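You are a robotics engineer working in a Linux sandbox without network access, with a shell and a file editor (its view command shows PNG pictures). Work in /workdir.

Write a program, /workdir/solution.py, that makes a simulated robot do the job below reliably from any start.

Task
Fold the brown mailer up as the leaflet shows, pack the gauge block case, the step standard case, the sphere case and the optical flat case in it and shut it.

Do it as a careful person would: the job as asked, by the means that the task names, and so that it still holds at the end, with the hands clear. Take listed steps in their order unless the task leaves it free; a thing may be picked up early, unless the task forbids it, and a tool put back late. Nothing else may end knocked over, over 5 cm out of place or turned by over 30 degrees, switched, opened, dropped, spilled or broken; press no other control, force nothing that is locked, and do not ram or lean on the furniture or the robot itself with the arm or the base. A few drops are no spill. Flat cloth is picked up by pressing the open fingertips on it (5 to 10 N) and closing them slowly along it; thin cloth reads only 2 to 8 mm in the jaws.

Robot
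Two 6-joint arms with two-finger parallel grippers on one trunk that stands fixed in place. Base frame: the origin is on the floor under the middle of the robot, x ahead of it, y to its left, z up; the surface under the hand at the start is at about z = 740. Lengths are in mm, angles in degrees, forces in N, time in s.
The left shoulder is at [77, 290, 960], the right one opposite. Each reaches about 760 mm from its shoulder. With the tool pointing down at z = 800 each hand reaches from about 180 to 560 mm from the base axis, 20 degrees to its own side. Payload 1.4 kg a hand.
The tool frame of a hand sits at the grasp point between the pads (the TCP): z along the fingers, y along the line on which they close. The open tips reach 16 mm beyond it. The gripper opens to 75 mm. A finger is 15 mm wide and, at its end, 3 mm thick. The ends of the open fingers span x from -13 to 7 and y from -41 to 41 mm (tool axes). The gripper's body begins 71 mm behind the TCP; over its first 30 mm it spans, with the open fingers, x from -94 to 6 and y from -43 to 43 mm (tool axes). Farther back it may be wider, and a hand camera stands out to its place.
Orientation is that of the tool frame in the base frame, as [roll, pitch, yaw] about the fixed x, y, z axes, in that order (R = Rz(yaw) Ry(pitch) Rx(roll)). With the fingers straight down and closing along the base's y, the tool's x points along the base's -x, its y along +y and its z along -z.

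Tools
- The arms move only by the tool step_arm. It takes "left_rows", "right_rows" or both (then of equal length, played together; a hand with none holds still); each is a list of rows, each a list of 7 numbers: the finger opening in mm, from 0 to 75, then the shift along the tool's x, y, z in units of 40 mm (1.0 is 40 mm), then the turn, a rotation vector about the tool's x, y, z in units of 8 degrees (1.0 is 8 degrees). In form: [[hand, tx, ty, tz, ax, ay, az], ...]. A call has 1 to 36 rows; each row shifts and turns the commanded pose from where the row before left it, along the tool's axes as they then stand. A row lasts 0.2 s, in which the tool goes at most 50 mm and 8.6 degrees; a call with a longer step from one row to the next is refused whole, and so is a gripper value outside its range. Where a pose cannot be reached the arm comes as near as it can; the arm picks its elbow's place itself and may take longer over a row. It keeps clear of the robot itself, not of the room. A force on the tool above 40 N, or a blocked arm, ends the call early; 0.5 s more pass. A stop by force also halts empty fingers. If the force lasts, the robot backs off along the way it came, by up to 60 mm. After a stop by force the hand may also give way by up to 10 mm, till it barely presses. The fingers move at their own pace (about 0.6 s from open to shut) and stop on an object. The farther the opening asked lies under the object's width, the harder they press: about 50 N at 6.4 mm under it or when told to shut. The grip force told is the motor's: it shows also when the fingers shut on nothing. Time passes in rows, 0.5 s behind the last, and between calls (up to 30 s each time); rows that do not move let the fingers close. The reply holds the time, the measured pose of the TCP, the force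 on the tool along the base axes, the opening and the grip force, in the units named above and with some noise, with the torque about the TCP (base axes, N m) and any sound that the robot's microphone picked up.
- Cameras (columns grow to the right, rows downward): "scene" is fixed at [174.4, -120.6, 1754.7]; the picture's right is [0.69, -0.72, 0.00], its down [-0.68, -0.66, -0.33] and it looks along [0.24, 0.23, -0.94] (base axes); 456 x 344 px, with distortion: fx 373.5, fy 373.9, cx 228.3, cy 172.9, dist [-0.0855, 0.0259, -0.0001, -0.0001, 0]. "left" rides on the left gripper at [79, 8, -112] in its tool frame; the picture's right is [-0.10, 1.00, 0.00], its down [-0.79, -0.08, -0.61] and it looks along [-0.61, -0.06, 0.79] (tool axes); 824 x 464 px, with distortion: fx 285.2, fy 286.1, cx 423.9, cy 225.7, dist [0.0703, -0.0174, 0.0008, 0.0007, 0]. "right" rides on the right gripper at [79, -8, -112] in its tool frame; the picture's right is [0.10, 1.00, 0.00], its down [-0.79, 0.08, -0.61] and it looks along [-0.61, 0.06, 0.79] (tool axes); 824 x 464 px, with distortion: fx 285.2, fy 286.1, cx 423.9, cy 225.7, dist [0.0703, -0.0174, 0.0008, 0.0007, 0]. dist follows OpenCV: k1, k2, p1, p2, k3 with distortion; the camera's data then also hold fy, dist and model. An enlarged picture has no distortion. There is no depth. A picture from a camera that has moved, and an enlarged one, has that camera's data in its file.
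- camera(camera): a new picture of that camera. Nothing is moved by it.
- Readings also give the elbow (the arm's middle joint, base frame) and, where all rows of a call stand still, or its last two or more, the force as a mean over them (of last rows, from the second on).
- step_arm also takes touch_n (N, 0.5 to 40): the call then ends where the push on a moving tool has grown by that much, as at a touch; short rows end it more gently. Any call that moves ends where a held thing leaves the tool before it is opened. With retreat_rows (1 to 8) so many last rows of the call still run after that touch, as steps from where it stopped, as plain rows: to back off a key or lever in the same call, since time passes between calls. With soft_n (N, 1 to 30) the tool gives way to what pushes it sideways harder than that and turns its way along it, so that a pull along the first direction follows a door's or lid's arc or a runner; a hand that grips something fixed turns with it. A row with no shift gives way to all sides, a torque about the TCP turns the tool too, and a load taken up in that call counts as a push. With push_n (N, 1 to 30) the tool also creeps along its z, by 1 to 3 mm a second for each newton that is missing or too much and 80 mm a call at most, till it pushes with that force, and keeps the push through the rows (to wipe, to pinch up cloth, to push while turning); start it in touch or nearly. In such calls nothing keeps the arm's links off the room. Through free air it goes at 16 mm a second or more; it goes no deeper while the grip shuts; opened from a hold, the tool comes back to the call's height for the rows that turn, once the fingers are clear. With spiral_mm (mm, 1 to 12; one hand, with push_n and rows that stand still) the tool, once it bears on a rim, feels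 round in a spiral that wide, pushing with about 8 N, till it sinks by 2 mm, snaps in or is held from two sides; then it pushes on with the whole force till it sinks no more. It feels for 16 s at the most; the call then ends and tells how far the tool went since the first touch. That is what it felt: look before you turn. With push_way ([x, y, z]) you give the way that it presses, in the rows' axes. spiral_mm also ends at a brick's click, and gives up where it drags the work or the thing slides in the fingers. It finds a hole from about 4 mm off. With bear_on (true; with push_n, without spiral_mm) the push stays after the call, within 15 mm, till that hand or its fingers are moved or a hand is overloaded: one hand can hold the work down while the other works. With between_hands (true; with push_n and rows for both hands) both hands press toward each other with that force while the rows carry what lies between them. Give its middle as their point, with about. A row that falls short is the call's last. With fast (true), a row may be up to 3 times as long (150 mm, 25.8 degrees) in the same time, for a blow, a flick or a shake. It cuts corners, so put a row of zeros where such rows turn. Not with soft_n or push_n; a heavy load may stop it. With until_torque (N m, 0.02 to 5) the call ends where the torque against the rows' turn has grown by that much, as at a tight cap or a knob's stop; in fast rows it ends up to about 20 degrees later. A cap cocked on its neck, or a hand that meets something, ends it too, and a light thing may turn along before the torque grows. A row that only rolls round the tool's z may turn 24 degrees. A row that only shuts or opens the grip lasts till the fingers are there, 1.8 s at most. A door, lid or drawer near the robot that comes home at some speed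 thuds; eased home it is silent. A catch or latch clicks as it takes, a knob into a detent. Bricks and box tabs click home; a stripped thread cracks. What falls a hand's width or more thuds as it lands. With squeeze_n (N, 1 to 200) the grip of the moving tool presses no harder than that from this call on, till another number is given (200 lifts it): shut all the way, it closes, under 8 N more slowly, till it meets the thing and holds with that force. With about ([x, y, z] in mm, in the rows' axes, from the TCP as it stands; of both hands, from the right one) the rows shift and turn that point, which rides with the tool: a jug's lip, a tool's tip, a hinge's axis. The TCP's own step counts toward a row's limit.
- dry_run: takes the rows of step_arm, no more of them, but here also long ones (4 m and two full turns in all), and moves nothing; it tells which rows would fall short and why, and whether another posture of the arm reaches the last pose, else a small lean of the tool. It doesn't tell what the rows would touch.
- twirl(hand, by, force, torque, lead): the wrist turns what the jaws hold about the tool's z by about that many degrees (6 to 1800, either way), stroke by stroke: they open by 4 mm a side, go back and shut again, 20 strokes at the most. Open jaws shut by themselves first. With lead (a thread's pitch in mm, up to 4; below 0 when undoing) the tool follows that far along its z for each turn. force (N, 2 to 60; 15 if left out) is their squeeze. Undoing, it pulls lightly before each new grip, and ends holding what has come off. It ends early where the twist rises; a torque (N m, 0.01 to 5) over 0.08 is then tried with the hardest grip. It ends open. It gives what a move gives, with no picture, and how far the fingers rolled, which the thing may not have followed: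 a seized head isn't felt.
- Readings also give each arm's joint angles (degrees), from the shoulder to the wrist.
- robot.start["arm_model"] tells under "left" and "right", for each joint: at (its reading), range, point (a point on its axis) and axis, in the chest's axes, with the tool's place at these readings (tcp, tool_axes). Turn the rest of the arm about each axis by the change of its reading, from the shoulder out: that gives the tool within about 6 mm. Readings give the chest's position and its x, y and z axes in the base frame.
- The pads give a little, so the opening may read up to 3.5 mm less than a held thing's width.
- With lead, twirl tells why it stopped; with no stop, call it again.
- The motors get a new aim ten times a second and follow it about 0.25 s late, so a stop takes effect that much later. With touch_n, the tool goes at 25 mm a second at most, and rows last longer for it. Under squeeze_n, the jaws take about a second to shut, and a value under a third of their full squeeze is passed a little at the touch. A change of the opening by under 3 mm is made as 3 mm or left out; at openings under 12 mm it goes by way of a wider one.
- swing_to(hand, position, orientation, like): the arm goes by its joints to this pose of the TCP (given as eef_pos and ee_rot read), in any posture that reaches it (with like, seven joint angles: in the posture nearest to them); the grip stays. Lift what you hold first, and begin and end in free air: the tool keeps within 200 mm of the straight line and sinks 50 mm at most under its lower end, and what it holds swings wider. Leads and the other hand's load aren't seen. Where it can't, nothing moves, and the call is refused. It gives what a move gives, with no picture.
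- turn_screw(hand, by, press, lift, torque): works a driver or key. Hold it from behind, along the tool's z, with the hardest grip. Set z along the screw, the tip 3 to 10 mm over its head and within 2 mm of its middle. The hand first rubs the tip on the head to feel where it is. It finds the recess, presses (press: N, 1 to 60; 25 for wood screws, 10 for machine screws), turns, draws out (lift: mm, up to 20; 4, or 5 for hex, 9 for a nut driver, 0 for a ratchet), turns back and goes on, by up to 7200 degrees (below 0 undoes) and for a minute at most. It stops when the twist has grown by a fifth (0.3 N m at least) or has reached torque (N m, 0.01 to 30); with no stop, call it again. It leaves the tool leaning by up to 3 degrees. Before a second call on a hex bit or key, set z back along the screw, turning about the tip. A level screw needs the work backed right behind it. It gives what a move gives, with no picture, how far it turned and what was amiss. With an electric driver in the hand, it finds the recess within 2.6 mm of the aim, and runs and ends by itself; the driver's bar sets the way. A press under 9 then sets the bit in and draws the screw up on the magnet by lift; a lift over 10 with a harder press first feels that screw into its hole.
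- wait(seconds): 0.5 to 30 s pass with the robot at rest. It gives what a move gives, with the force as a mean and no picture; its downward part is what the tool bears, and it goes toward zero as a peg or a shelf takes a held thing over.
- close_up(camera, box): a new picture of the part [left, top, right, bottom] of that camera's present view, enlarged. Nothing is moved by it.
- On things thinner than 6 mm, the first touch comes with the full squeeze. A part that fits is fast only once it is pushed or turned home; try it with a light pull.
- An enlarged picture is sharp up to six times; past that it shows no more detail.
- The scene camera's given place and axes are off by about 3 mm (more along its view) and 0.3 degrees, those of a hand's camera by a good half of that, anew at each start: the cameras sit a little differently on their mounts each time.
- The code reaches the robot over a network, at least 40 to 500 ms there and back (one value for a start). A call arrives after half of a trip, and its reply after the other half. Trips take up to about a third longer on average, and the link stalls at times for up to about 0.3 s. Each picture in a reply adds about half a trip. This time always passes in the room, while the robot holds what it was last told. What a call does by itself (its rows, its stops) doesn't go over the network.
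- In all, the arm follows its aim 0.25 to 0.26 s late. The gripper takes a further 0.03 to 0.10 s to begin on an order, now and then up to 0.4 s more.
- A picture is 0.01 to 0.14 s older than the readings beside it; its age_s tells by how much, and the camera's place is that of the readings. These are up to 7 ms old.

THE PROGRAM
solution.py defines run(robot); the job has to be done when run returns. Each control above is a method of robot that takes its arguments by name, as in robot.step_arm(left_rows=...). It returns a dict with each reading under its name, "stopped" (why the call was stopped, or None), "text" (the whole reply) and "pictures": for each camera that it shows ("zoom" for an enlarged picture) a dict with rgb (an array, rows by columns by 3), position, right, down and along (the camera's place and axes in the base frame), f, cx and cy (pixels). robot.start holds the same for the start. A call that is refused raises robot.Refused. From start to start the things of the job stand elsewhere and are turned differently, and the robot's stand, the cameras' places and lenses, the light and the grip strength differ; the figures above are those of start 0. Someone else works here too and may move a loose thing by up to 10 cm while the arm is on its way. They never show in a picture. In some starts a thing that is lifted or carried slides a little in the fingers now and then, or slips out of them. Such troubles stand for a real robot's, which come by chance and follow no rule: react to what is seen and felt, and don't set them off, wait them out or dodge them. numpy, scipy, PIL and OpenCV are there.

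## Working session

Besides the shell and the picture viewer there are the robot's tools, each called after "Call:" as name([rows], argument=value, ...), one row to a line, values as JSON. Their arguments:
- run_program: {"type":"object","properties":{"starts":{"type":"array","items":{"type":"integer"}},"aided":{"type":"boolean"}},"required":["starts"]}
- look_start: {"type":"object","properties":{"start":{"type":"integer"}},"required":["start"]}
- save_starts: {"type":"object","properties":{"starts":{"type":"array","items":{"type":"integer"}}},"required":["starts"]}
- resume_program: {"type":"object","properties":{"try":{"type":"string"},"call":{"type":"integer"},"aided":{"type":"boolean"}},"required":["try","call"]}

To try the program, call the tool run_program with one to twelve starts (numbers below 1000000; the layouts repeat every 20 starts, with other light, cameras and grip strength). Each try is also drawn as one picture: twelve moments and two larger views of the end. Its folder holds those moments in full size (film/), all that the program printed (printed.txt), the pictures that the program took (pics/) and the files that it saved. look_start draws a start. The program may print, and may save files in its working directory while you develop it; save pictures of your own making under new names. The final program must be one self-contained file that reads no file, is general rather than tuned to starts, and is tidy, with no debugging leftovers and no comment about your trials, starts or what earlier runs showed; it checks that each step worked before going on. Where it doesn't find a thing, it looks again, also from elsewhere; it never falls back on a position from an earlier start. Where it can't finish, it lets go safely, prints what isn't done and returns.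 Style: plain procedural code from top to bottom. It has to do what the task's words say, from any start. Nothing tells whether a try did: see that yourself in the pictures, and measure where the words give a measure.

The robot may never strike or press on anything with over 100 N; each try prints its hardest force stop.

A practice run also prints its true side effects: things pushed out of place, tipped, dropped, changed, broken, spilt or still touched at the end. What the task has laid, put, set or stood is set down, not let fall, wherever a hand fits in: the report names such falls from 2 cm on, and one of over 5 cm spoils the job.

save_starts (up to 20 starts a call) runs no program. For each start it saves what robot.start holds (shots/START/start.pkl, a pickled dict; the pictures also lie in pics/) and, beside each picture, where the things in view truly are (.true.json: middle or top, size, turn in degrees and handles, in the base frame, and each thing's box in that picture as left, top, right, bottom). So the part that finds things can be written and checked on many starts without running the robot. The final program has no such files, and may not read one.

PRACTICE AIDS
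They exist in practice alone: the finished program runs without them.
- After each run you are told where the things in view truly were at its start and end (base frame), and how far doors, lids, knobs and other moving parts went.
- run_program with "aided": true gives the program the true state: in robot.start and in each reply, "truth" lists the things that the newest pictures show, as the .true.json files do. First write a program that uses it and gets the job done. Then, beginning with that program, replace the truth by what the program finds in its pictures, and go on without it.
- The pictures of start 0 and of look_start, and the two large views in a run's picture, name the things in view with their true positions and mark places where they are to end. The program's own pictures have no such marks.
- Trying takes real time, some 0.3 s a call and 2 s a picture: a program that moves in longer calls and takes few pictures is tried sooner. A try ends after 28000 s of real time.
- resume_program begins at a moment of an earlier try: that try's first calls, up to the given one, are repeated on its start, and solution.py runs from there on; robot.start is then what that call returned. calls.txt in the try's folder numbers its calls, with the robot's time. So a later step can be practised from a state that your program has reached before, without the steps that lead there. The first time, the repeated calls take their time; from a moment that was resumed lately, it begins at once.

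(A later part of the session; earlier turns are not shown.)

Call:
run_program(starts=[0,5,2,9,4,6], aided=true)

```text
start 0: the program ran to its end; ended at 1578 s after 794 calls; force stops 0; side effects: none; picture: runs/076_start0/film.png
truly, at the start (base frame, mm): brown mailer middle [403.0, 18.0, 741.0], turned -92.0 degrees; gauge block case middle [297.0, 298.0, 750.0], turned -86.0 degrees; brown mailer inside top [407.0, 18.0, 743.0], turned -92.0 degrees; step standard case middle [411.0, 315.0, 749.0], turned 153.0 degrees; sphere case middle [566.0, -237.0, 752.0], turned 96.0 degrees; optical flat case middle [372.0, -298.0, 749.0], turned -82.0 degrees; brown mailer right front ear middle [317.0, -87.0, 741.0], turned to -0.0 degrees (shut 90.0, open 0.0); brown mailer right wall top middle [397.0, -132.0, 741.0], turned to 0.0 degrees (shut 90.0, open 0.0); brown mailer right inner wall middle [395.0, -163.0, 741.0], turned to 0.0 degrees (shut 90.0, open 0.0); brown mailer right outer wall middle [398.0, -99.0, 741.0], turned to -0.0 degrees (shut 90.0, open 0.0); brown mailer left front ear middle [326.0, 130.0, 741.0], turned to -0.0 degrees (shut 90.0, open 0.0); brown mailer front wall middle [321.0, 22.0, 741.0], turned to 0.0 degrees (shut 90.0, open 0.0); brown mailer left outer wall middle [408.0, 136.0, 741.0], turned to -0.0 degrees (shut 90.0, open 0.0); brown mailer left wall top middle [410.0, 168.0, 741.0], turned to 0.0 degrees (shut 90.0, open 0.0); brown mailer left inner wall middle [411.0, 200.0, 741.0], turned to 0.0 degrees (shut 90.0, open 0.0); brown mailer right back ear middle [480.0, -94.0, 741.0], turned to 0.0 degrees (shut 90.0, open 0.0)
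truly, at the end (base frame, mm): brown mailer middle [426.0, 2.0, 741.0], turned -88.0 degrees; brown mailer left wall top middle [423.0, 88.0, 800.0], turned to 82.4 degrees (shut 90.0, open 0.0); brown mailer right wall top middle [429.0, -83.0, 799.0], turned to 93.5 degrees (shut 90.0, open 0.0); brown mailer left outer wall middle [423.0, 91.0, 771.0], turned to 89.6 degrees (shut 90.0, open 0.0); brown mailer right outer wall middle [429.0, -86.0, 771.0], turned to 89.6 degrees (shut 90.0, open 0.0); brown mailer left inner wall middle [423.0, 84.0, 772.0], turned to 96.8 degrees (shut 90.0, open 0.0); brown mailer left lid wing middle [424.0, 78.0, 776.0], turned to 93.7 degrees (shut 90.0, open 0.0); brown mailer right lid wing middle [429.0, -72.0, 776.0], turned to 96.5 degrees (shut 90.0, open 0.0); brown mailer right inner wall middle [429.0, -79.0, 771.0], turned to 86.4 degrees (shut 90.0, open 0.0); brown mailer lid middle [426.0, 2.0, 797.0], turned to 91.3 degrees (shut 90.0, open 0.0); brown mailer front wall middle [372.0, 0.0, 770.0], turned to 89.2 degrees (shut 90.0, open 0.0); brown mailer tuck flap middle [375.0, 1.0, 769.0], turned to 88.3 degrees (shut 90.0, open 0.0); brown mailer back wall middle [479.0, 4.0, 771.0], turned to 91.2 degrees (shut 90.0, open 0.0); blue lens middle [365.0, -420.0, 750.0], turned -90.0 degrees; red stop ring middle [445.0, -420.0, 750.0], turned -90.0 degrees; probe hood middle [535.0, -420.0, 772.0], turned -90.0 degrees
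truly, parts that move: brown mailer right front ear turns from 90 (shut) to 0 (open) degrees: -0 at the start, -6.7 to 156.3 on the way, 89.6 at the end; brown mailer right wall top turns from 90 (shut) to 0 (open) degrees: 0 at the start, -0.3 to 103 on the way, 93.5 at the end; brown mailer right inner wall turns from 90 (shut) to 0 (open) degrees: 0 at the start, -1.7 to 110.9 on the way, 86.4 at the end; brown mailer right outer wall turns from 90 (shut) to 0 (open) degrees: -0 at the start, -0.1 to 91.2 on the way, 89.6 at the end; brown mailer left front ear turns from 90 (shut) to 0 (open) degrees: -0 at the start, -9.4 to 148.6 on the way, 89.5 at the end; brown mailer front wall turns from 90 (shut) to 0 (open) degrees: 0 at the start, 0 to 138.1 on the way, 89.2 at the end; brown mailer left outer wall turns from 90 (shut) to 0 (open) degrees: -0 at the start, -0 to 90.4 on the way, 89.6 at the end; brown mailer left wall top turns from 90 (shut) to 0 (open) degrees: 0 at the start, -0.2 to 103.8 on the way, 82.4 at the end
 STOPPED 447 stopped in row 3 (right hand): the held thing left the tool; the commanded pose is now the measured one
 STOPPED 509 stopped in row 5 (left hand): the held thing left the tool; the commanded pose is now the measured one
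DONE 0@0 1@52 2@122 3@200 4@244 5@329 6@393 7@471 8@526 9@554 10@599 11@624 12@652 13@713 14@737

start 5: the program ran to its end; ended at 1525 s after 810 calls; force stops 1, the hardest at 40 N; side effects: none; picture: runs/076_start5/film.png
truly, at the start (base frame, mm): brown mailer middle [375.0, 67.0, 741.0], turned -94.0 degrees; gauge block case middle [394.0, 355.0, 750.0], turned -175.0 degrees; brown mailer inside top [379.0, 67.0, 743.0], turned -94.0 degrees; step standard case middle [292.0, 260.0, 749.0], turned -97.0 degrees; sphere case middle [601.0, -185.0, 752.0], turned 36.0 degrees; optical flat case middle [516.0, -161.0, 749.0], turned 13.0 degrees; scratched gold lens middle [345.0, -500.0, 750.0], turned -90.0 degrees; blue lens middle [365.0, -420.0, 750.0], turned -90.0 degrees; red stop ring middle [445.0, -420.0, 750.0], turned -90.0 degrees; probe hood middle [535.0, -420.0, 772.0], turned -90.0 degrees; brown mailer left front ear middle [302.0, 182.0, 741.0], turned to -0.0 degrees (shut 90.0, open 0.0); brown mailer left outer wall middle [384.0, 184.0, 741.0], turned to -0.0 degrees (shut 90.0, open 0.0); brown mailer front wall middle [293.0, 73.0, 741.0], turned to 0.0 degrees (shut 90.0, open 0.0); brown mailer left wall top middle [386.0, 217.0, 741.0], turned to 0.0 degrees (shut 90.0, open 0.0); brown mailer left inner wall middle [389.0, 248.0, 741.0], turned to 0.0 degrees (shut 90.0, open 0.0); brown mailer left back ear middle [465.0, 169.0, 741.0], turned to 0.0 degrees (shut 90.0, open 0.0)
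truly, at the end (base frame, mm): brown mailer left wall top middle [408.0, 72.0, 800.0], turned to 84.9 degrees (shut 90.0, open 0.0); brown mailer right wall top middle [402.0, -98.0, 800.0], turned to 83.3 degrees (shut 90.0, open 0.0); brown mailer left outer wall middle [408.0, 76.0, 771.0], turned to 89.5 degrees (shut 90.0, open 0.0); brown mailer right outer wall middle [402.0, -101.0, 771.0], turned to 89.6 degrees (shut 90.0, open 0.0); brown mailer left lid wing middle [409.0, 63.0, 776.0], turned to 93.5 degrees (shut 90.0, open 0.0); brown mailer left inner wall middle [408.0, 69.0, 772.0], turned to 94.4 degrees (shut 90.0, open 0.0); brown mailer right lid wing middle [403.0, -89.0, 776.0], turned to 92.6 degrees (shut 90.0, open 0.0); brown mailer right inner wall middle [402.0, -95.0, 772.0], turned to 96.9 degrees (shut 90.0, open 0.0); brown mailer lid middle [405.0, -13.0, 797.0], turned to 91.2 degrees (shut 90.0, open 0.0); brown mailer front wall middle [351.0, -11.0, 770.0], turned to 89.2 degrees (shut 90.0, open 0.0); brown mailer tuck flap middle [354.0, -11.0, 770.0], turned to 88.3 degrees (shut 90.0, open 0.0); blue lens middle [365.0, -420.0, 750.0], turned -90.0 degrees; red stop ring middle [445.0, -420.0, 750.0], turned -90.0 degrees; brown mailer back wall middle [458.0, -15.0, 771.0], turned to 91.2 degrees (shut 90.0, open 0.0); probe hood middle [535.0, -420.0, 772.0], turned -90.0 degrees; scratched gold lens middle [345.0, -500.0, 750.0], turned -90.0 degrees
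truly, parts that move: brown mailer left front ear turns from 90 (shut) to 0 (open) degrees: -0 at the start, -9.7 to 157.6 on the way, 89.5 at the end; brown mailer left outer wall turns from 90 (shut) to 0 (open) degrees: -0 at the start, -0 to 90.4 on the way, 89.5 at the end; brown mailer front wall turns from 90 (shut) to 0 (open) degrees: 0 at the start, 0 to 138.4 on the way, 89.2 at the end; brown mailer left wall top turns from 90 (shut) to 0 (open) degrees: 0 at the start, -0.4 to 104 on the way, 84.9 at the end; brown mailer left inner wall turns from 90 (shut) to 0 (open) degrees: 0 at the start, -9.1 to 109.9 on the way, 94.4 at the end; brown mailer left back ear turns from 90 (shut) to 0 (open) degrees: 0 at the start, -9.6 to 148.7 on the way, 89.5 at the end; brown mailer right inner wall turns from 90 (shut) to 0 (open) degrees: 0 at the start, -9.4 to 111.3 on the way, 96.9 at the end; brown mailer right wall top turns from 90 (shut) to 0 (open) degrees: 0 at the start, -0.2 to 105.1 on the way, 83.3 at the end
 STOPPED 472 stopped in row 1 (left hand): the force on the tool passed its limit at 40 N (the readings are from after the 
 STOPPED 576 stopped in row 3 (left hand): the held thing left the tool; the commanded pose is now the measured one
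DONE 0@0 1@54 2@185 3@260 4@313 5@377 6@437 7@534 8@593 9@619 10@643 11@669 12@697 13@751 14@775

start 2: the program ran to its end; ended at 1518 s after 785 calls; force stops 0; side effects: none; picture: runs/076_start2/film.png
truly, at the start (base frame, mm): brown mailer middle [463.0, 101.0, 741.0], turned -83.0 degrees; gauge block case middle [345.0, 267.0, 750.0], turned 139.0 degrees; brown mailer inside top [467.0, 101.0, 743.0], turned -83.0 degrees; step standard case middle [524.0, 384.0, 749.0], turned 92.0 degrees; sphere case middle [443.0, -165.0, 752.0], turned 70.0 degrees; optical flat case middle [645.0, -184.0, 749.0], turned 129.0 degrees; brown mailer left front ear middle [368.0, 199.0, 741.0], turned to -0.0 degrees (shut 90.0, open 0.0); brown mailer left outer wall middle [448.0, 218.0, 741.0], turned to -0.0 degrees (shut 90.0, open 0.0); brown mailer left wall top middle [444.0, 250.0, 741.0], turned to 0.0 degrees (shut 90.0, open 0.0); brown mailer front wall middle [381.0, 91.0, 741.0], turned to 0.0 degrees (shut 90.0, open 0.0); brown mailer left inner wall middle [440.0, 281.0, 741.0], turned to 0.0 degrees (shut 90.0, open 0.0); blue lens middle [415.0, -420.0, 750.0], turned -90.0 degrees; scratched gold lens middle [395.0, -500.0, 750.0], turned -90.0 degrees; brown mailer left back ear middle [530.0, 219.0, 741.0], turned to 0.0 degrees (shut 90.0, open 0.0); red stop ring middle [495.0, -420.0, 750.0], turned -90.0 degrees; brown mailer back wall middle [545.0, 111.0, 741.0], turned to -0.0 degrees (shut 90.0, open 0.0)
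truly, at the end (base frame, mm): brown mailer right wall top middle [420.0, -108.0, 799.0], turned to 94.8 degrees (shut 90.0, open 0.0); brown mailer left wall top middle [425.0, 62.0, 800.0], turned to 86.9 degrees (shut 90.0, open 0.0); brown mailer right outer wall middle [419.0, -112.0, 771.0], turned to 89.6 degrees (shut 90.0, open 0.0); brown mailer left outer wall middle [425.0, 65.0, 771.0], turned to 89.5 degrees (shut 90.0, open 0.0); brown mailer right lid wing middle [420.0, -100.0, 776.0], turned to 91.0 degrees (shut 90.0, open 0.0); brown mailer left lid wing middle [425.0, 53.0, 776.0], turned to 92.7 degrees (shut 90.0, open 0.0); brown mailer right inner wall middle [420.0, -105.0, 770.0], turned to 85.6 degrees (shut 90.0, open 0.0); brown mailer left inner wall middle [425.0, 58.0, 771.0], turned to 92.4 degrees (shut 90.0, open 0.0); brown mailer lid middle [422.0, -23.0, 797.0], turned to 91.2 degrees (shut 90.0, open 0.0); blue lens middle [415.0, -420.0, 750.0], turned -90.0 degrees; brown mailer front wall middle [368.0, -22.0, 770.0], turned to 89.2 degrees (shut 90.0, open 0.0); brown mailer tuck flap middle [371.0, -22.0, 770.0], turned to 88.4 degrees (shut 90.0, open 0.0); brown mailer back wall middle [476.0, -25.0, 771.0], turned to 91.2 degrees (shut 90.0, open 0.0); red stop ring middle [495.0, -420.0, 750.0], turned -90.0 degrees; probe hood middle [585.0, -420.0, 772.0], turned -90.0 degrees; scratched gold lens middle [395.0, -500.0, 750.0], turned -90.0 degrees
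truly, parts that move: brown mailer left front ear turns from 90 (shut) to 0 (open) degrees: -0 at the start, -9.5 to 147.9 on the way, 89.5 at the end; brown mailer left outer wall turns from 90 (shut) to 0 (open) degrees: -0 at the start, -0 to 90.4 on the way, 89.5 at the end; brown mailer left wall top turns from 90 (shut) to 0 (open) degrees: 0 at the start, -0.2 to 106.4 on the way, 86.9 at the end; brown mailer front wall turns from 90 (shut) to 0 (open) degrees: 0 at the start, 0 to 137.7 on the way, 89.2 at the end; brown mailer left inner wall turns from 90 (shut) to 0 (open) degrees: 0 at the start, -7.4 to 105.8 on the way, 92.4 at the end; brown mailer left back ear turns from 90 (shut) to 0 (open) degrees: 0 at the start, -10.7 to 149.7 on the way, 89.5 at the end; brown mailer back wall turns from 90 (shut) to 0 (open) degrees: -0 at the start, -0 to 139.7 on the way, 91.2 at the end; brown mailer left lid wing turns from 90 (shut) to 0 (open) degrees: 0 at the start, -0.6 to 155.1 on the way, 92.7 at the end
 STOPPED 471 stopped in row 5 (right hand): the held thing left the tool; the commanded pose is now the measured one
 STOPPED 526 stopped in row 4 (left hand): the held thing left the tool; the commanded pose is now the measured one
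 STOPPED 759 stopped in row 3 (left hand): the held thing left the tool; the commanded pose is now the measured one
DONE 0@0 1@46 2@168 3@242 4@282 5@359 6@419 7@489 8@544 9@566 10@590 11@614 12@639 13@698 14@742

start 9: the program ran to its end; ended at 1365 s after 770 calls; force stops 0; side effects: none; picture: runs/076_start9/film.png
truly, at the start (base frame, mm): brown mailer middle [457.0, 136.0, 741.0], turned -85.0 degrees; gauge block case middle [460.0, 476.0, 750.0], turned -59.0 degrees; brown mailer inside top [461.0, 137.0, 743.0], turned -85.0 degrees; step standard case middle [346.0, 323.0, 749.0], turned -115.0 degrees; sphere case middle [537.0, -274.0, 752.0], turned -94.0 degrees; optical flat case middle [463.0, -247.0, 749.0], turned -160.0 degrees; brown mailer left front ear middle [366.0, 238.0, 741.0], turned to -0.0 degrees (shut 90.0, open 0.0); brown mailer front wall middle [374.0, 129.0, 741.0], turned to 0.0 degrees (shut 90.0, open 0.0); brown mailer left outer wall middle [447.0, 253.0, 741.0], turned to -0.0 degrees (shut 90.0, open 0.0); brown mailer left wall top middle [444.0, 286.0, 741.0], turned to 0.0 degrees (shut 90.0, open 0.0); brown mailer left inner wall middle [441.0, 317.0, 741.0], turned to 0.0 degrees (shut 90.0, open 0.0); brown mailer right front ear middle [385.0, 21.0, 741.0], turned to -0.0 degrees (shut 90.0, open 0.0); brown mailer left back ear middle [529.0, 251.0, 741.0], turned to 0.0 degrees (shut 90.0, open 0.0); brown mailer back wall middle [540.0, 143.0, 741.0], turned to -0.0 degrees (shut 90.0, open 0.0); brown mailer right inner wall middle [472.0, -45.0, 741.0], turned to 0.0 degrees (shut 90.0, open 0.0); brown mailer right wall top middle [469.0, -13.0, 741.0], turned to 0.0 degrees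 (shut 90.0, open 0.0)
truly, at the end (base frame, mm): brown mailer left wall top middle [408.0, 75.0, 800.0], turned to 82.8 degrees (shut 90.0, open 0.0); brown mailer right wall top middle [411.0, -95.0, 800.0], turned to 81.6 degrees (shut 90.0, open 0.0); brown mailer left outer wall middle [408.0, 78.0, 771.0], turned to 89.6 degrees (shut 90.0, open 0.0); brown mailer right outer wall middle [411.0, -99.0, 771.0], turned to 89.6 degrees (shut 90.0, open 0.0); brown mailer left lid wing middle [409.0, 67.0, 776.0], turned to 89.3 degrees (shut 90.0, open 0.0); brown mailer right lid wing middle [411.0, -87.0, 776.0], turned to 89.0 degrees (shut 90.0, open 0.0); brown mailer left inner wall middle [408.0, 71.0, 772.0], turned to 96.4 degrees (shut 90.0, open 0.0); brown mailer right inner wall middle [411.0, -91.0, 772.0], turned to 97.6 degrees (shut 90.0, open 0.0); blue lens middle [415.0, -370.0, 750.0], turned -90.0 degrees; brown mailer lid middle [410.0, -10.0, 797.0], turned to 91.3 degrees (shut 90.0, open 0.0); red stop ring middle [495.0, -370.0, 750.0], turned -90.0 degrees; brown mailer front wall middle [355.0, -11.0, 770.0], turned to 89.2 degrees (shut 90.0, open 0.0); brown mailer tuck flap middle [358.0, -11.0, 769.0], turned to 88.3 degrees (shut 90.0, open 0.0); brown mailer back wall middle [463.0, -9.0, 771.0], turned to 91.2 degrees (shut 90.0, open 0.0); scratched gold lens middle [395.0, -450.0, 750.0], turned -90.0 degrees; probe hood middle [585.0, -370.0, 772.0], turned -90.0 degrees
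truly, parts that move: brown mailer left front ear turns from 90 (shut) to 0 (open) degrees: -0 at the start, -10 to 150.1 on the way, 89.5 at the end; brown mailer front wall turns from 90 (shut) to 0 (open) degrees: 0 at the start, 0 to 138.4 on the way, 89.2 at the end; brown mailer left outer wall turns from 90 (shut) to 0 (open) degrees: -0 at the start, -0 to 90.4 on the way, 89.6 at the end; brown mailer left wall top turns from 90 (shut) to 0 (open) degrees: 0 at the start, -0.2 to 105.1 on the way, 82.8 at the end; brown mailer left inner wall turns from 90 (shut) to 0 (open) degrees: 0 at the start, -4.3 to 104.5 on the way, 96.4 at the end; brown mailer right front ear turns from 90 (shut) to 0 (open) degrees: -0 at the start, -7.4 to 158.1 on the way, 89.5 at the end; brown mailer left back ear turns from 90 (shut) to 0 (open) degrees: 0 at the start, -10.9 to 146.9 on the way, 89.5 at the end; brown mailer back wall turns from 90 (shut) to 0 (open) degrees: -0 at the start, -0 to 139.8 on the way, 91.2 at the end
 STOPPED 550 stopped in row 3 (left hand): the held thing left the tool; the commanded pose is now the measured one
DONE 0@0 1@44 2@148 3@239 4@296 5@372 6@433 7@510 8@567 9@589 10@612 11@640 12@664 13@714 14@736

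start 4: the program ran to its end; ended at 1401 s after 778 calls; force stops 0; side effects: none; picture: runs/076_start4/film.png
truly, at the start (base frame, mm): brown mailer middle [409.0, 10.0, 741.0], turned -88.0 degrees; gauge block case middle [371.0, 354.0, 750.0], turned 110.0 degrees; brown mailer inside top [413.0, 10.0, 743.0], turned -88.0 degrees; step standard case middle [445.0, 391.0, 749.0], turned 45.0 degrees; sphere case middle [321.0, -342.0, 752.0], turned 1.0 degrees; optical flat case middle [535.0, -208.0, 749.0], turned -69.0 degrees; scratched gold lens middle [345.0, -500.0, 750.0], turned -90.0 degrees; blue lens middle [365.0, -420.0, 750.0], turned -90.0 degrees; red stop ring middle [445.0, -420.0, 750.0], turned -90.0 degrees; probe hood middle [535.0, -420.0, 772.0], turned -90.0 degrees; brown mailer left front ear middle [323.0, 115.0, 741.0], turned to -0.0 degrees (shut 90.0, open 0.0); brown mailer left wall top middle [403.0, 160.0, 741.0], turned to 0.0 degrees (shut 90.0, open 0.0); brown mailer left inner wall middle [401.0, 191.0, 741.0], turned to 0.0 degrees (shut 90.0, open 0.0); brown mailer left outer wall middle [404.0, 127.0, 741.0], turned to -0.0 degrees (shut 90.0, open 0.0); brown mailer front wall middle [326.0, 6.0, 741.0], turned to 0.0 degrees (shut 90.0, open 0.0); brown mailer left back ear middle [486.0, 122.0, 741.0], turned to 0.0 degrees (shut 90.0, open 0.0)
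truly, at the end (base frame, mm): brown mailer left wall top middle [398.0, 72.0, 800.0], turned to 86.5 degrees (shut 90.0, open 0.0); brown mailer right wall top middle [398.0, -98.0, 800.0], turned to 81.4 degrees (shut 90.0, open 0.0); brown mailer left outer wall middle [398.0, 75.0, 771.0], turned to 89.6 degrees (shut 90.0, open 0.0); brown mailer left lid wing middle [398.0, 63.0, 776.0], turned to 91.9 degrees (shut 90.0, open 0.0); brown mailer left inner wall middle [398.0, 69.0, 771.0], turned to 93.5 degrees (shut 90.0, open 0.0); brown mailer right outer wall middle [398.0, -102.0, 771.0], turned to 89.6 degrees (shut 90.0, open 0.0); brown mailer right lid wing middle [399.0, -90.0, 776.0], turned to 89.3 degrees (shut 90.0, open 0.0); brown mailer right inner wall middle [398.0, -94.0, 772.0], turned to 97.8 degrees (shut 90.0, open 0.0); brown mailer lid middle [398.0, -13.0, 797.0], turned to 91.3 degrees (shut 90.0, open 0.0); brown mailer front wall middle [343.0, -13.0, 770.0], turned to 89.2 degrees (shut 90.0, open 0.0); brown mailer tuck flap middle [346.0, -13.0, 769.0], turned to 88.3 degrees (shut 90.0, open 0.0); blue lens middle [365.0, -420.0, 750.0], turned -90.0 degrees; brown mailer back wall middle [451.0, -13.0, 771.0], turned to 91.3 degrees (shut 90.0, open 0.0); red stop ring middle [445.0, -420.0, 750.0], turned -90.0 degrees; probe hood middle [535.0, -420.0, 772.0], turned -90.0 degrees; scratched gold lens middle [345.0, -500.0, 750.0], turned -90.0 degrees
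truly, parts that move: brown mailer left front ear turns from 90 (shut) to 0 (open) degrees: -0 at the start, -10 to 157.4 on the way, 89.5 at the end; brown mailer left wall top turns from 90 (shut) to 0 (open) degrees: 0 at the start, -0.2 to 108 on the way, 86.5 at the end; brown mailer left inner wall turns from 90 (shut) to 0 (open) degrees: 0 at the start, -8.8 to 109.9 on the way, 93.5 at the end; brown mailer left outer wall turns from 90 (shut) to 0 (open) degrees: -0 at the start, -0 to 90.4 on the way, 89.6 at the end; brown mailer front wall turns from 90 (shut) to 0 (open) degrees: 0 at the start, 0 to 138.6 on the way, 89.2 at the end; brown mailer left back ear turns from 90 (shut) to 0 (open) degrees: 0 at the start, -10.6 to 151.8 on the way, 89.5 at the end; brown mailer right inner wall turns from 90 (shut) to 0 (open) degrees: 0 at the start, 0 to 112.1 on the way, 97.8 at the end; brown mailer right wall top turns from 90 (shut) to 0 (open) degrees: 0 at the start, -0.1 to 103 on the way, 81.4 at the end
 STOPPED 422 stopped in row 3 (right hand): the held thing left the tool; the commanded pose is now the measured one
 STOPPED 512 stopped in row 6 (left hand): the held thing left the tool; the commanded pose is now the measured one
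 STOPPED 742 stopped in row 4 (right hand): the arm was blocked; the commanded pose is now the measured one
DONE 0@0 1@52 2@133 3@224 4@267 5@331 6@390 7@472 8@529 9@553 10@577 11@601 12@626 13@684 14@736

start 6: the program ran to its end; ended at 1614 s after 770 calls; force stops 0; side effects: none; picture: runs/076_start6/film.png
truly, at the start (base frame, mm): brown mailer middle [351.0, 21.0, 741.0], turned -91.0 degrees; gauge block case middle [381.0, 365.0, 750.0], turned 48.0 degrees; brown mailer inside top [355.0, 21.0, 743.0], turned -91.0 degrees; step standard case middle [498.0, 205.0, 749.0], turned 1.0 degrees; sphere case middle [339.0, -367.0, 752.0], turned -59.0 degrees; optical flat case middle [455.0, -236.0, 749.0], turned 98.0 degrees; brown mailer left front ear middle [271.0, 130.0, 741.0], turned to -0.0 degrees (shut 90.0, open 0.0); brown mailer left outer wall middle [352.0, 138.0, 741.0], turned to -0.0 degrees (shut 90.0, open 0.0); brown mailer left wall top middle [353.0, 171.0, 741.0], turned to 0.0 degrees (shut 90.0, open 0.0); brown mailer front wall middle [269.0, 21.0, 741.0], turned to 0.0 degrees (shut 90.0, open 0.0); brown mailer left inner wall middle [353.0, 202.0, 741.0], turned to 0.0 degrees (shut 90.0, open 0.0); brown mailer left back ear middle [434.0, 129.0, 741.0], turned to 0.0 degrees (shut 90.0, open 0.0); brown mailer right wall top middle [350.0, -129.0, 741.0], turned to 0.0 degrees (shut 90.0, open 0.0); brown mailer right outer wall middle [350.0, -97.0, 741.0], turned to -0.0 degrees (shut 90.0, open 0.0); brown mailer right inner wall middle [350.0, -161.0, 741.0], turned to 0.0 degrees (shut 90.0, open 0.0); brown mailer right front ear middle [269.0, -87.0, 741.0], turned to -0.0 degrees (shut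 90.0, open 0.0)
truly, at the end (base frame, mm): brown mailer middle [407.0, -15.0, 742.0], turned -92.0 degrees; gauge block case middle [390.0, 14.0, 753.0], turned 88.0 degrees; optical flat case middle [384.0, -48.0, 752.0], turned 88.0 degrees; brown mailer right wall top middle [404.0, -100.0, 799.0], turned to 95.0 degrees (shut 90.0, open 0.0); brown mailer left wall top middle [410.0, 70.0, 800.0], turned to 83.5 degrees (shut 90.0, open 0.0); brown mailer right lid wing middle [403.0, -89.0, 782.0], turned to 96.8 degrees (shut 90.0, open 0.0); brown mailer right outer wall middle [404.0, -103.0, 771.0], turned to 89.6 degrees (shut 90.0, open 0.0); brown mailer left lid wing middle [409.0, 61.0, 782.0], turned to 93.8 degrees (shut 90.0, open 0.0); brown mailer left outer wall middle [411.0, 73.0, 771.0], turned to 89.6 degrees (shut 90.0, open 0.0); brown mailer left inner wall middle [410.0, 66.0, 772.0], turned to 95.8 degrees (shut 90.0, open 0.0); brown mailer lid middle [408.0, -15.0, 803.0], turned to 85.1 degrees (shut 90.0, open 0.0); brown mailer tuck flap middle [356.0, -13.0, 780.0], turned to 94.2 degrees (shut 90.0, open 0.0); brown mailer front wall middle [353.0, -13.0, 770.0], turned to 89.3 degrees (shut 90.0, open 0.0); brown mailer back wall middle [461.0, -17.0, 771.0], turned to 91.3 degrees (shut 90.0, open 0.0); red stop ring middle [395.0, -470.0, 750.0], turned -90.0 degrees; probe hood middle [485.0, -470.0, 772.0], turned -90.0 degrees
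truly, parts that move: brown mailer left front ear turns from 90 (shut) to 0 (open) degrees: -0 at the start, -9.4 to 149.6 on the way, 89.5 at the end; brown mailer left outer wall turns from 90 (shut) to 0 (open) degrees: -0 at the start, -0 to 90.4 on the way, 89.6 at the end; brown mailer left wall top turns from 90 (shut) to 0 (open) degrees: 0 at the start, -0.2 to 103 on the way, 83.5 at the end; brown mailer front wall turns from 90 (shut) to 0 (open) degrees: 0 at the start, 0 to 138.3 on the way, 89.3 at the end; brown mailer left inner wall turns from 90 (shut) to 0 (open) degrees: 0 at the start, -4.7 to 110.9 on the way, 95.8 at the end; brown mailer left back ear turns from 90 (shut) to 0 (open) degrees: 0 at the start, -11.2 to 151.6 on the way, 89.5 at the end; brown mailer right wall top turns from 90 (shut) to 0 (open) degrees: 0 at the start, -0.2 to 103.2 on the way, 95 at the end; brown mailer right outer wall turns from 90 (shut) to 0 (open) degrees: -0 at the start, -0.1 to 92 on the way, 89.6 at the end
 STOPPED 467 stopped in row 2 (right hand): the held thing left the tool; the commanded pose is now the measured one
 STOPPED 748 stopped in row 3 (left hand): the held thing left the tool; the commanded pose is now the measured one
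DONE 0@0 1@50 2@132 3@242 4@287 5@353 6@412 7@491 8@547 9@574 10@596 11@622 12@643 13@707 14@730
```

```bash
cd /workdir && cp -r dev dev_ctx10 && sed -n '/===== 12/,$p' runs/076_start6/log.txt | cut -c1-230
```

```text
===== 12 the wings call 643
#644 grip_wall r(-23,-83,45) e(-1,2,1) F(-1,-1,-1) o36.0 
#645 grip_wall grip r 8.7 
#646 grip_wall r(-27,-84,42) e(-0,1,-0) F(-0,-1,-10) o8.7 
#647 fold_wing l(78,109,109) e(2,1,4) F(-1,0,-0) o0.0 
#648 fold_wing l(39,113,104) e(1,-0,0) F(-4,-1,-1) o0.0 Lwin=12
#649 fold_wing l(36,110,106) e(6,1,3) F(-5,-2,-0) o0.0 ga(390,21,13,179) Lwin=16
#650 fold_wing l(31,109,104) e(1,0,2) F(-3,-2,-2) o0.0 M(408,-8,1,0) Lwin=21 st(438,19,12,-178)
#651 fold_wing l(25,103,104) e(3,2,1) F(-4,-3,-1) o0.0 Lwin=36
#652 fold_wing l(12,87,103) e(-7,-3,-2) F(-1,-2,1) o0.0 Lwin=86
#653 fold_wing l(12,86,104) e(-8,-4,-1) F(0,-1,-0) o0.0 Lwin=88
#654 fold_wing l(17,86,108) e(-2,-4,3) F(1,-1,1) o0.0 
#655 fold_wing l(28,84,109) e(9,5,3) F(-1,-3,1) o0.0 
#656 fold_wing l(18,81,104) e(-1,2,-3) F(-0,-1,1) o0.0 Lwin=95
#657 fold_wing l(17,78,106) e(-3,-1,-0) F(-2,-1,1) o0.0 Lwin=101
#658 fold_wing l(23,64,112) e(0,-4,3) F(0,-1,0) o0.0 Lwin=124 lid=-3
#659 fold_wing l(23,64,112) e(0,-3,3) F(-1,-0,0) o0.0 
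#660 fold_wing l(22,67,109) e(-1,-0,0) F(-0,-1,0) o0.0 Lwin=118
#661 fold_wing l(30,63,110) e(1,5,1) F(1,-0,-1) o0.0 Lwin=130
#662 fold_wing l(29,61,110) e(0,3,1) F(1,-1,-0) o0.0 Lwin=132
#663 fold_wing l(34,53,107) e(-1,1,-3) F(1,-1,-0) o0.0 Lwin=147
#664 fold_wing l(42,47,112) e(2,-1,4) F(1,-1,-1) o0.0 Lwin=159 lid=-5
#665 fold_wing l(42,47,110) e(2,-1,1) F(2,-0,0) o0.0 
#667 fold_wing l(21,81,110) e(2,-0,4) F(-0,1,1) o0.0 Lwin=97
#668 fold_wing l(27,99,109) e(1,-0,3) F(3,1,-0) o0.0 Lwin=94
#669 fold_wing l(28,149,148) e(2,-1,2) F(1,0,2) o0.0 
#670 let_go_wall r(-28,-84,42) e(-1,1,0) F(-1,1,-1) o8.7 
#671 let_go_wall grip r 35.7 
#672 lift r(-28,-84,143) e(-1,1,1) F(1,0,2) o35.7 lid=-1
#673 survey l(-33,215,207) e(2,0,2) F(-0,-1,-1) o0.0 r(-31,-217,204) e(0,-0,-0) F(2,0,0) o0.0 
#675 FIT (413.2,-5.3,-0.9) true(409,-9,-1) dis 0.000 Lwin=97~1[94] lid=-4~1 back=91~0 front=90~0 0.5s
#676 grip_wall l(-22,82,48) e(1,-3,4) F(-1,0,-1) o36.0 
#677 grip_wall grip l 8.8 M(410,-11,1,-1) ga(391,18,13,179) op(387,-49,12,-180) sp(436,-46,15,-2) st(439,16,12,-178)
#678 grip_wall l(-25,82,46) e(2,-3,4) F(1,-2,-16) o8.8 
#679 fold_wing r(75,-110,100) e(-1,1,-1) F(-2,0,-0) o0.0 
#680 fold_wing r(42,-112,103) e(3,1,-1) F(-5,1,1) o0.0 M(408,-12,1,-2) op(385,-49,12,179) Rwin=16 sp(434,-47,15,-3)
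#681 fold_wing r(34,-109,102) e(5,-1,-1) F(-4,2,-0) o0.0 Rwin=31
#682 fold_wing r(30,-107,102) e(1,1,-1) F(-5,1,2) o0.0 Rwin=41
#683 fold_wing r(16,-98,101) e(-7,2,-2) F(-2,2,0) o0.0 Rwin=69
#684 fold_wing r(17,-97,104) e(-6,3,0) F(-0,2,-0) o0.0 
#685 fold_wing r(19,-98,104) e(-3,2,0) F(-2,2,-0) o0.0 Rwin=68
#686 fold_wing r(29,-93,109) e(10,-2,5) F(-1,2,-1) o0.0 Rwin=66
#687 fold_wing r(29,-92,109) e(10,-2,4) F(-3,3,-0) o0.0 Rwin=67
#688 fold_wing r(11,-90,101) e(-8,1,-4) F(0,3,1) o0.0 Rwin=84
#689 fold_wing r(12,-74,105) e(-7,5,-2) F(-1,1,-0) o0.0 Rwin=110
#690 fold_wing r(17,-75,108) e(-2,4,1) F(-0,1,1) o0.0 
#691 fold_wing r(19,-76,108) e(0,2,1) F(-1,1,0) o0.0 
#692 fold_wing r(29,-72,108) e(6,-4,0) F(-0,2,-0) o0.0 lid=-3 Rwin=121
#693 fold_wing r(24,-67,109) e(1,0,0) F(1,1,-0) o0.0 Rwin=125
#694 fold_wing r(31,-59,111) e(2,-1,2) F(1,2,-0) o0.0 Rwin=140
#695 fold_wing r(36,-54,107) e(1,-3,-2) F(1,1,-1) o0.0 lid=-5 Rwin=152
#696 fold_wing r(37,-50,110) e(2,1,1) F(1,1,-0) o0.0 Rwin=155
#697 fold_wing r(41,-49,108) e(1,-1,-1) F(1,-0,-0) o0.0 Rwin=161
#699 fold_wing r(18,-81,107) e(-0,0,1) F(2,1,-1) o0.0 op(387,-49,12,-180) Rwin=101 sp(436,-47,15,-3)
#700 fold_wing r(25,-99,107) e(-1,1,1) F(2,0,-0) o0.0 Rwin=97
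#701 fold_wing r(26,-149,145) e(-0,1,-1) F(-0,-1,0) o0.0 
#702 let_go_wall l(-24,83,46) e(3,-2,4) F(0,1,-3) o8.8 
#703 let_go_wall grip l 35.9 
#704 lift l(-26,85,145) e(1,-0,3) F(-0,0,1) o35.9 lid=-2
#705 survey l(-38,216,205) e(0,-0,0) F(0,0,0) o0.0 r(-24,-216,205) e(2,-1,-0) F(-0,-0,0) o0.0 
#707 FIT (413.3,-6.5,-0.9) true(409,-12,-1) dis 0.000 Rwin=101~1[97] lid=-5~0 Lwin=98~1[94] back=92~0 front=90~0 0.7s
===== 13 the tuck flap call 707
#708 hold_rim l(-18,83,71) e(2,-1,3) F(1,-0,-1) o0.0 
#710 hold_rim l(-20,84,62) e(-0,0,1) F(0,0,-2) o0.0 
#711 hold_rim l(-19,86,62) e(1,2,1) F(1,1,-17) o0.0 Linn=96
#712 crease_tuck r(-40,-199,131) e(0,1,1) F(-0,-1,-0) o50.2 
#713 crease_tuck r(62,5,198) e(0,1,-1) F(-3,-1,0) o50.2 
#714 crease_tuck grip r 1.9 
#715 crease_tuck r(38,0,168) e(1,0,-2) F(1,-1,-4) o1.9 M(410,-12,1,-1) lid=-4 tuck=85
#716 crease_tuck r(38,-0,168) e(1,-0,1) F(1,-1,-5) o13.5 lid=-3
#717 crease_tuck r(37,0,166) e(1,0,7) F(3,1,-5) o21.0 
#718 crease_tuck r(36,0,161) e(0,0,2) F(2,0,-6) o21.0 tuck=98
#719 crease_tuck r(37,0,151) e(-1,0,-3) F(1,0,-5) o26.4 lid=-1 tuck=125
#720 crease_tuck r(32,-2,125) e(-7,-2,-26) F(1,-1,-2) o30.4 back=88 lid=-5 tuck=146
#721 crease_tuck r(35,-2,132) e(-4,-2,-19) F(2,0,-1) o30.4 lid=-10 tuck=137
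#722 crease_tuck r(40,1,151) e(1,1,1) F(2,0,-1) o30.4 lid=-8 tuck=118
#724 crease_tuck r(36,1,169) e(-3,1,-6) F(1,1,1) o30.4 lid=-1 tuck=80
#725 withdraw grip r 40.4 tuck=76
#726 withdraw r(0,-41,195) e(-0,1,1) F(-1,-1,1) o40.4 
#727 lift l(-21,84,164) e(-1,0,2) F(0,0,0) o0.0 
#728 survey l(-40,216,206) e(-1,0,1) F(-1,-0,-0) o0.0 r(-27,-229,204) e(-0,2,-1) F(2,0,1) o0.0 
#730 FIT (415.4,-8.5,-1.0) true(410,-12,-1) dis 0.001 lid=-5~1 tuck=76~0[76] Rwin=101~1[97] Lwin=98~1[94] back=93~0 front=90~0 0.6s
===== 14 shutting the lid call 730
#731 hold_rim r(-18,-97,61) e(2,-0,1) F(-0,1,-1) o0.0 back=89
#733 hold_rim r(-20,-82,63) e(-0,2,2) F(1,0,-4) o0.0 
#734 hold_rim r(-20,-82,62) e(-0,2,1) F(1,-0,-16) o0.0 Rinn=96 Rtop=84
#735 lower_lid l(58,-20,189) e(-0,-0,1) F(-1,-0,-0) o52.2 Rinn=94 Rtop=86
#736 lower_lid l(26,-19,172) e(0,1,-2) F(3,-0,-2) o52.2 tuck=80
#737 lower_lid l(25,-20,167) e(1,0,-0) F(1,-0,-1) o52.2 tuck=91
#738 lower_lid l(26,-20,162) e(3,-0,1) F(2,-0,-2) o52.4 lid=2 tuck=100
#739 lower_lid l(21,-21,157) e(2,-1,0) F(-1,1,-3) o36.3 lid=5 tuck=109
#740 lower_lid l(13,-21,152) e(2,-1,3) F(-1,1,-3) o36.3 lid=8 tuck=115
#741 lower_lid l(10,-19,150) e(-1,1,1) F(-0,0,-2) o36.3 lid=6 tuck=113
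#742 lower_lid l(1,-19,135) e(5,1,-2) F(-1,1,-3) o36.4 lid=10 tuck=126
#743 lower_lid l(1,-19,135) e(5,1,-2) F(-1,-0,-3) o35.9 
#744 lower_lid l(0,-19,135) e(4,1,-3) F(-1,-0,-2) o35.9 
#745 lower_lid l(-15,-19,121) e(5,1,-1) F(-2,1,-2) o35.9 lid=24
#746 lower_lid l(-16,-19,121) e(4,1,-1) F(-2,0,-2) o36.0 
#747 lower_lid l(-16,-19,121) e(4,1,-1) F(-4,1,-1) o36.1 
STOPPED 748 stopped in row 3 (left hand): the held thing left the tool; the commanded pose is now the measured one
#748 lower_lid l(-6,-23,118) e(0,0,0) F(0,-1,-2) o35.7 lid=31 tuck=127
#749 lower_lid r(-22,-82,59) e(-2,2,-2) F(1,-3,-18) o0.0 ga(392,16,13,179) Rinn=90 Rtop=91
#750 lower_lid l(-33,-20,102) e(-1,-0,-1) F(-1,-0,-2) o36.0 lid=42 Rinn=86 Rtop=94 tuck=120
#751 lower_lid l(-40,-20,86) e(-1,-0,2) F(-2,0,-2) o35.9 lid=52
#752 lower_lid l(-43,-21,70) e(-1,-1,2) F(0,-1,-2) o35.9 lid=62
#753 lower_lid l(-32,-21,74) e(-18,-1,-10) F(-0,-0,-2) o42.0 lid=79 tuck=99
#754 lower_lid l(-27,-21,76) e(-13,-1,-8) F(1,-0,0) o41.9 lid=77
#755 lower_lid l(-15,-22,84) e(-2,-2,-1) F(-1,1,1) o41.9 lid=72 st(439,14,12,-178) tuck=103
#756 lower_lid l(-14,-21,80) e(2,-1,2) F(1,0,-1) o59.8 
#757 lower_lid l(-6,-26,77) e(12,-6,12) F(-0,-1,-3) o64.0 
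#758 lower_lid l(-17,-21,69) e(1,-1,4) F(-1,1,-3) o64.0 lid=81 Rwin=100 tuck=97
#759 lower_lid l(-16,-21,69) e(1,-1,4) F(-2,2,-2) o64.0 
#760 lower_lid l(-16,-19,64) e(2,1,1) F(0,0,-7) o63.9 lid=86 Rwin=110 tuck=93
#762 lower_lid l(-20,-17,69) e(-4,3,-6) F(1,-1,0) o63.9 Rinn=85 Rwin=112
#763 withdraw grip l 74.8 
#764 withdraw l(-20,30,121) e(-4,1,-3) F(1,-0,0) o74.8 
#765 lift l(-19,31,162) e(-3,2,-2) F(-0,-0,1) o74.8 r(-27,-88,92) e(-7,-4,-10) F(1,0,2) o0.0 M(407,-15,2,-2) ga(390,14,13,178) op(384,-48,12,178) Rwin=97 sp(433,-51,15,-3) st(437,12,12,-180)
#766 survey l(-33,247,204) e(-2,0,-1) F(-1,-0,-1) o0.0 r(-36,-218,198) e(-5,-1,-6) F(1,-1,0) o0.0 
#770 FIT (412.3,-10.4,-2.0) true(407,-15,-2) dis 0.006 lid=90~2 tuck=87~2 Rwin=101~4[97] Lwin=98~4[94] back=93~0 front=90~0 0.5s
```

```bash
cd /workdir && echo START5; awk -F'[# ]' '{n=$2+0} /STOPPED|HEARD|=====/ || (n>=437 && n<=534)' runs/076_start5/log.txt | sed -n '/===== 6/,/===== 7/p' | cut -c1-220 | head -120
```

```text
START5
===== 6 the right side wall call 437
#438 hold l(-15,33,15) e(-1,0,1) F(0,-1,-1) o0.0 
#439 hold l(-14,33,4) e(-0,-0,1) F(1,-0,-4) o0.0 
#440 hold l(-13,34,3) e(1,1,0) F(1,0,-15) o0.0 
#441 square_walls r(-40,-200,130) e(0,0,0) F(-1,-1,-0) o0.0 
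#442 nudge_back r(120,-50,185) e(1,0,2) F(0,1,-0) o74.5 
#443 nudge_back r(-3,-51,182) e(12,-1,-1) F(-5,0,1) o74.9 back=92 lid=6 tuck=-2
#444 nudge_back r(31,-170,199) e(1,-0,-1) F(-1,-1,1) o74.5 back=81 lid=1
#445 square_walls r(-39,-201,131) e(1,-1,1) F(1,1,0) o74.5 
#446 nudge_front r(-90,-65,38) e(-0,-0,-0) F(0,0,-1) o0.0 
#447 nudge_front r(-57,-64,40) e(4,1,2) F(1,1,-0) o0.0 front=92
#448 nudge_front r(-94,-64,110) e(1,1,-0) F(-0,0,0) o0.0 front=82
#449 lift l(-13,32,102) e(1,-1,-1) F(0,-1,1) o0.0 tuck=-1
#450 survey l(-34,217,202) e(3,1,-2) F(1,0,0) o0.0 r(-27,-214,205) e(1,2,0) F(1,-0,0) o0.0 
#452 FIT (408.3,-7.8,-1.0) true(403,-12,-1) dis 0.000 front=85~1 back=82~0 Rfrear=108~4[90] Rbaear=92~2[90] Lfrear=109~4[94] Lbaear=90~1[88] 0.6s
#453 hold l(-12,33,13) e(2,-0,-1) F(-0,-1,-0) o0.0 
#454 hold l(-13,33,3) e(1,0,0) F(2,-1,-5) o0.0 
#455 hold l(-13,34,3) e(1,1,0) F(0,-2,-21) o0.0 
#456 pry r(-5,-179,54) e(0,0,1) F(0,1,-0) o74.9 
#457 GLANCE (-0.1,0.3,-0.0) True
#458 pry r(-4,-176,18) e(1,1,1) F(1,0,0) o74.9 
#461 pry r(-8,-214,-0) e(-0,-0,-0) F(-0,-1,-3) o74.9 
#462 pry r(-10,-174,55) e(-2,-14,-2) F(1,5,-6) o74.9 Rinn=41 Rtop=25
#464 catch_side r(-12,-230,25) e(0,-0,0) F(1,-2,-1) o74.9 Rinn=21 Rtop=8
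#465 catch_side l(-13,33,3) e(1,1,0) F(1,-3,-17) o0.0 
#466 catch_side r(-22,-228,9) e(0,0,1) F(0,-1,-1) o49.9 
#468 catch_side r(-22,-185,7) e(-0,-0,-0) F(-1,0,-1) o49.9 
#469 catch_side r(-23,-178,42) e(-1,-2,-2) F(-1,-1,2) o49.9 Rinn=26 Rout=10 Rtop=13
#470 catch_side r(-22,-173,47) e(0,-2,-3) F(0,1,1) o14.0 Rinn=30 Rout=7 Rtop=16
#471 catch_side r(-22,-174,46) e(-0,-3,-4) F(0,2,0) o7.0 
STOPPED 472 stopped in row 1 (left hand): the force on the tool passed its limit at 40 N (the readings are from after the stop); the commanded pose is now the measured one
#472 catch_side r(-17,-181,43) e(0,0,0) F(3,-0,-0) o2.3 M(405,-11,5,-1 t2) Lout=2 Rinn=23 Rout=4 Rtop=11
#473 withdraw grip r 30.4 M(405,-11,2,-1) Rout=3
#474 withdraw r(-47,-221,77) e(-2,2,-2) F(1,-0,1) o30.4 back=80 M(403,-10,1,-2) Lout=1
#475 lift r(-45,-222,127) e(-0,1,-2) F(-1,0,1) o30.4 
#476 lift l(-7,32,101) e(-2,2,-8) F(0,-1,0) o0.0 
#477 survey l(-33,214,202) e(1,-0,-3) F(1,0,0) o0.0 r(-24,-216,202) e(2,-0,-3) F(0,0,0) o0.0 
#481 FIT (408.7,-5.8,-2.3) true(403,-10,-2) dis 0.000 Rout=2~1 Rtop=8~8[10] Rinn=23~8[22] front=115~10 back=81~0 Rfrear=108~4[90] Rbaear=91~1[90] Lfrear=109~4[94] Lbaear=91~2[88] 0.7s
#482 hold l(-10,32,16) e(-1,-2,-0) F(0,0,-0) o0.0 
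#483 hold l(-14,33,4) e(0,0,1) F(1,0,-4) o0.0 
#484 hold l(-14,33,3) e(-0,-0,0) F(0,-5,-22) o0.0 
#485 catch_side l(-15,32,4) e(-1,-1,1) F(1,-3,-16) o0.0 
#486 catch_side r(-25,-228,9) e(-3,-0,1) F(-1,-0,-0) o50.3 Rout=1
#490 catch_side r(-23,-185,7) e(-1,-0,0) F(-0,1,-1) o50.3 
#491 catch_side r(-23,-177,41) e(-1,-0,-3) F(-1,1,1) o50.3 Rinn=26 Rout=10 Rtop=13
#492 catch_side r(-23,-171,46) e(-1,0,-4) F(-1,-0,0) o14.4 Rinn=31 Rout=7 Rtop=16
#493 catch_side r(-23,-173,45) e(-1,-2,-4) F(1,2,-1) o7.0 Rinn=27 Rout=10 Rtop=15
#494 catch_side r(-22,-177,42) e(-0,-6,-7) F(0,3,-0) o2.3 Rinn=16 Rout=14 Rtop=10
#495 crease_outer r(-20,-89,103) e(2,8,6) F(3,2,-3) o2.3 M(405,-8,1,-1) Rinn=-9 Rout=90 Rtop=4
#497 crease_outer r(-18,-151,80) e(4,-1,5) F(2,4,-6) o2.3 Rinn=-3 Rout=48 Rtop=8
#498 crease_outer grip r 74.9 
#499 crease_top r(-23,-124,41) e(-1,1,-2) F(0,0,-1) o74.9 
#503 crease_top r(-22,-125,42) e(0,-0,-1) F(1,-1,-0) o2.3 
#504 crease_top r(-21,-111,51) e(1,13,7) F(2,-1,-5) o2.7 Rinn=-1 Rout=68 Rtop=21
#505 crease_top r(-20,-142,21) e(2,1,-0) F(-1,-1,-3) o2.7 Rinn=0 Rout=20 Rtop=78
#506 crease_top r(-20,-144,3) e(2,3,-1) F(1,1,-6) o2.3 Rinn=5 Rout=1 Rtop=105
#508 crease_top r(-17,-135,114) e(1,0,-1) F(-1,-0,0) o25.4 Rinn=3 Rtop=62
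#509 roll_side r(-19,-89,76) e(-1,1,-0) F(-0,1,0) o73.3 Rinn=6 Rout=56 Rtop=80
#510 roll_side r(-21,-113,27) e(-3,3,1) F(0,2,0) o61.2 Rinn=8 Rout=58 Rtop=84
#511 roll_side r(-21,-101,38) e(-3,2,-1) F(-0,1,2) o49.5 Rout=71 Rtop=82
#512 roll_side r(-22,-90,43) e(-4,-0,-3) F(1,2,1) o35.9 Rbaear=92 Rout=88 Rtop=77
#513 roll_side r(-20,-88,40) e(-2,2,3) F(3,4,-6) o30.8 Rbaear=100 Rfrear=94 Rinn=20 Rout=91
#514 roll_side r(-17,-88,32) e(1,2,4) F(1,2,-6) o26.1 Rbaear=96 Rfrear=97 Rinn=68 Rtop=73
#515 roll_side r(-17,-88,16) e(1,2,-0) F(0,2,-4) o23.8 Rbaear=93 Rfrear=92 Rinn=91 Rtop=71
#516 lock_side r(-15,-85,15) e(3,-0,0) F(-1,-0,-0) o8.6 Rbaear=90 Rfrear=90 Rinn=111 Rtop=69
#517 lock_side r(-15,-85,15) e(3,-0,0) F(1,-0,4) o8.6 back=82
#518 lock_side r(-15,-85,16) e(3,-0,1) F(-1,-1,0) o8.6 
#519 lock_side r(-15,-85,16) e(3,-0,1) F(-1,-1,-0) o9.0 
#520 lock_side r(-16,-85,14) e(2,0,-1) F(-2,-2,-16) o9.0 Rinn=107 Rtop=74
#521 lock_side r(-15,-85,15) e(3,0,-0) F(0,0,0) o9.0 Rinn=105 Rtop=75
#522 lock_side r(-15,-85,15) e(3,0,-0) F(0,-0,1) o8.6 
#523 lock_side r(-16,-85,15) e(2,0,-0) F(1,0,6) o8.6 
#524 lock_side r(-15,-85,15) e(3,-0,-0) F(-1,0,-0) o8.6 
#525 lock_side r(-15,-85,15) e(3,-0,-0) F(-0,1,0) o9.0 
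HEARD 526 click, click
#526 lock_side r(-17,-87,12) e(1,-2,-3) F(-3,-2,-19) o9.4 back=87 M(406,-10,1,-1) front=87 Rinn=98 Rtop=82
#527 lock_side r(-16,-85,13) e(2,-0,-2) F(-0,0,0) o9.4 
#528 withdraw grip r 30.0 
#529 withdraw r(-43,-85,71) e(2,-0,0) F(-1,-2,0) o30.0 
#530 lift r(-44,-85,121) e(1,-0,0) F(0,1,1) o30.0 
#531 lift l(-13,31,103) e(1,-2,-0) F(-1,0,0) o0.0 
#532 survey l(-43,216,204) e(0,1,-1) F(1,-0,0) o0.0 r(-23,-217,204) e(2,0,-1) F(1,-1,1) o0.0 
#534 FIT (412.9,-5.4,-1.1) true(406,-10,-1) dis 0.000 back=89~0 Rout=90~0[90] Rtop=82~4[82] Rinn=98~4[98] front=89~0 Rfrear=108~4[90] Rbaear=91~4 Lfrear=109~4[94] Lbaear=94~2 0.6s
===== 7 the left side wall call 534
```

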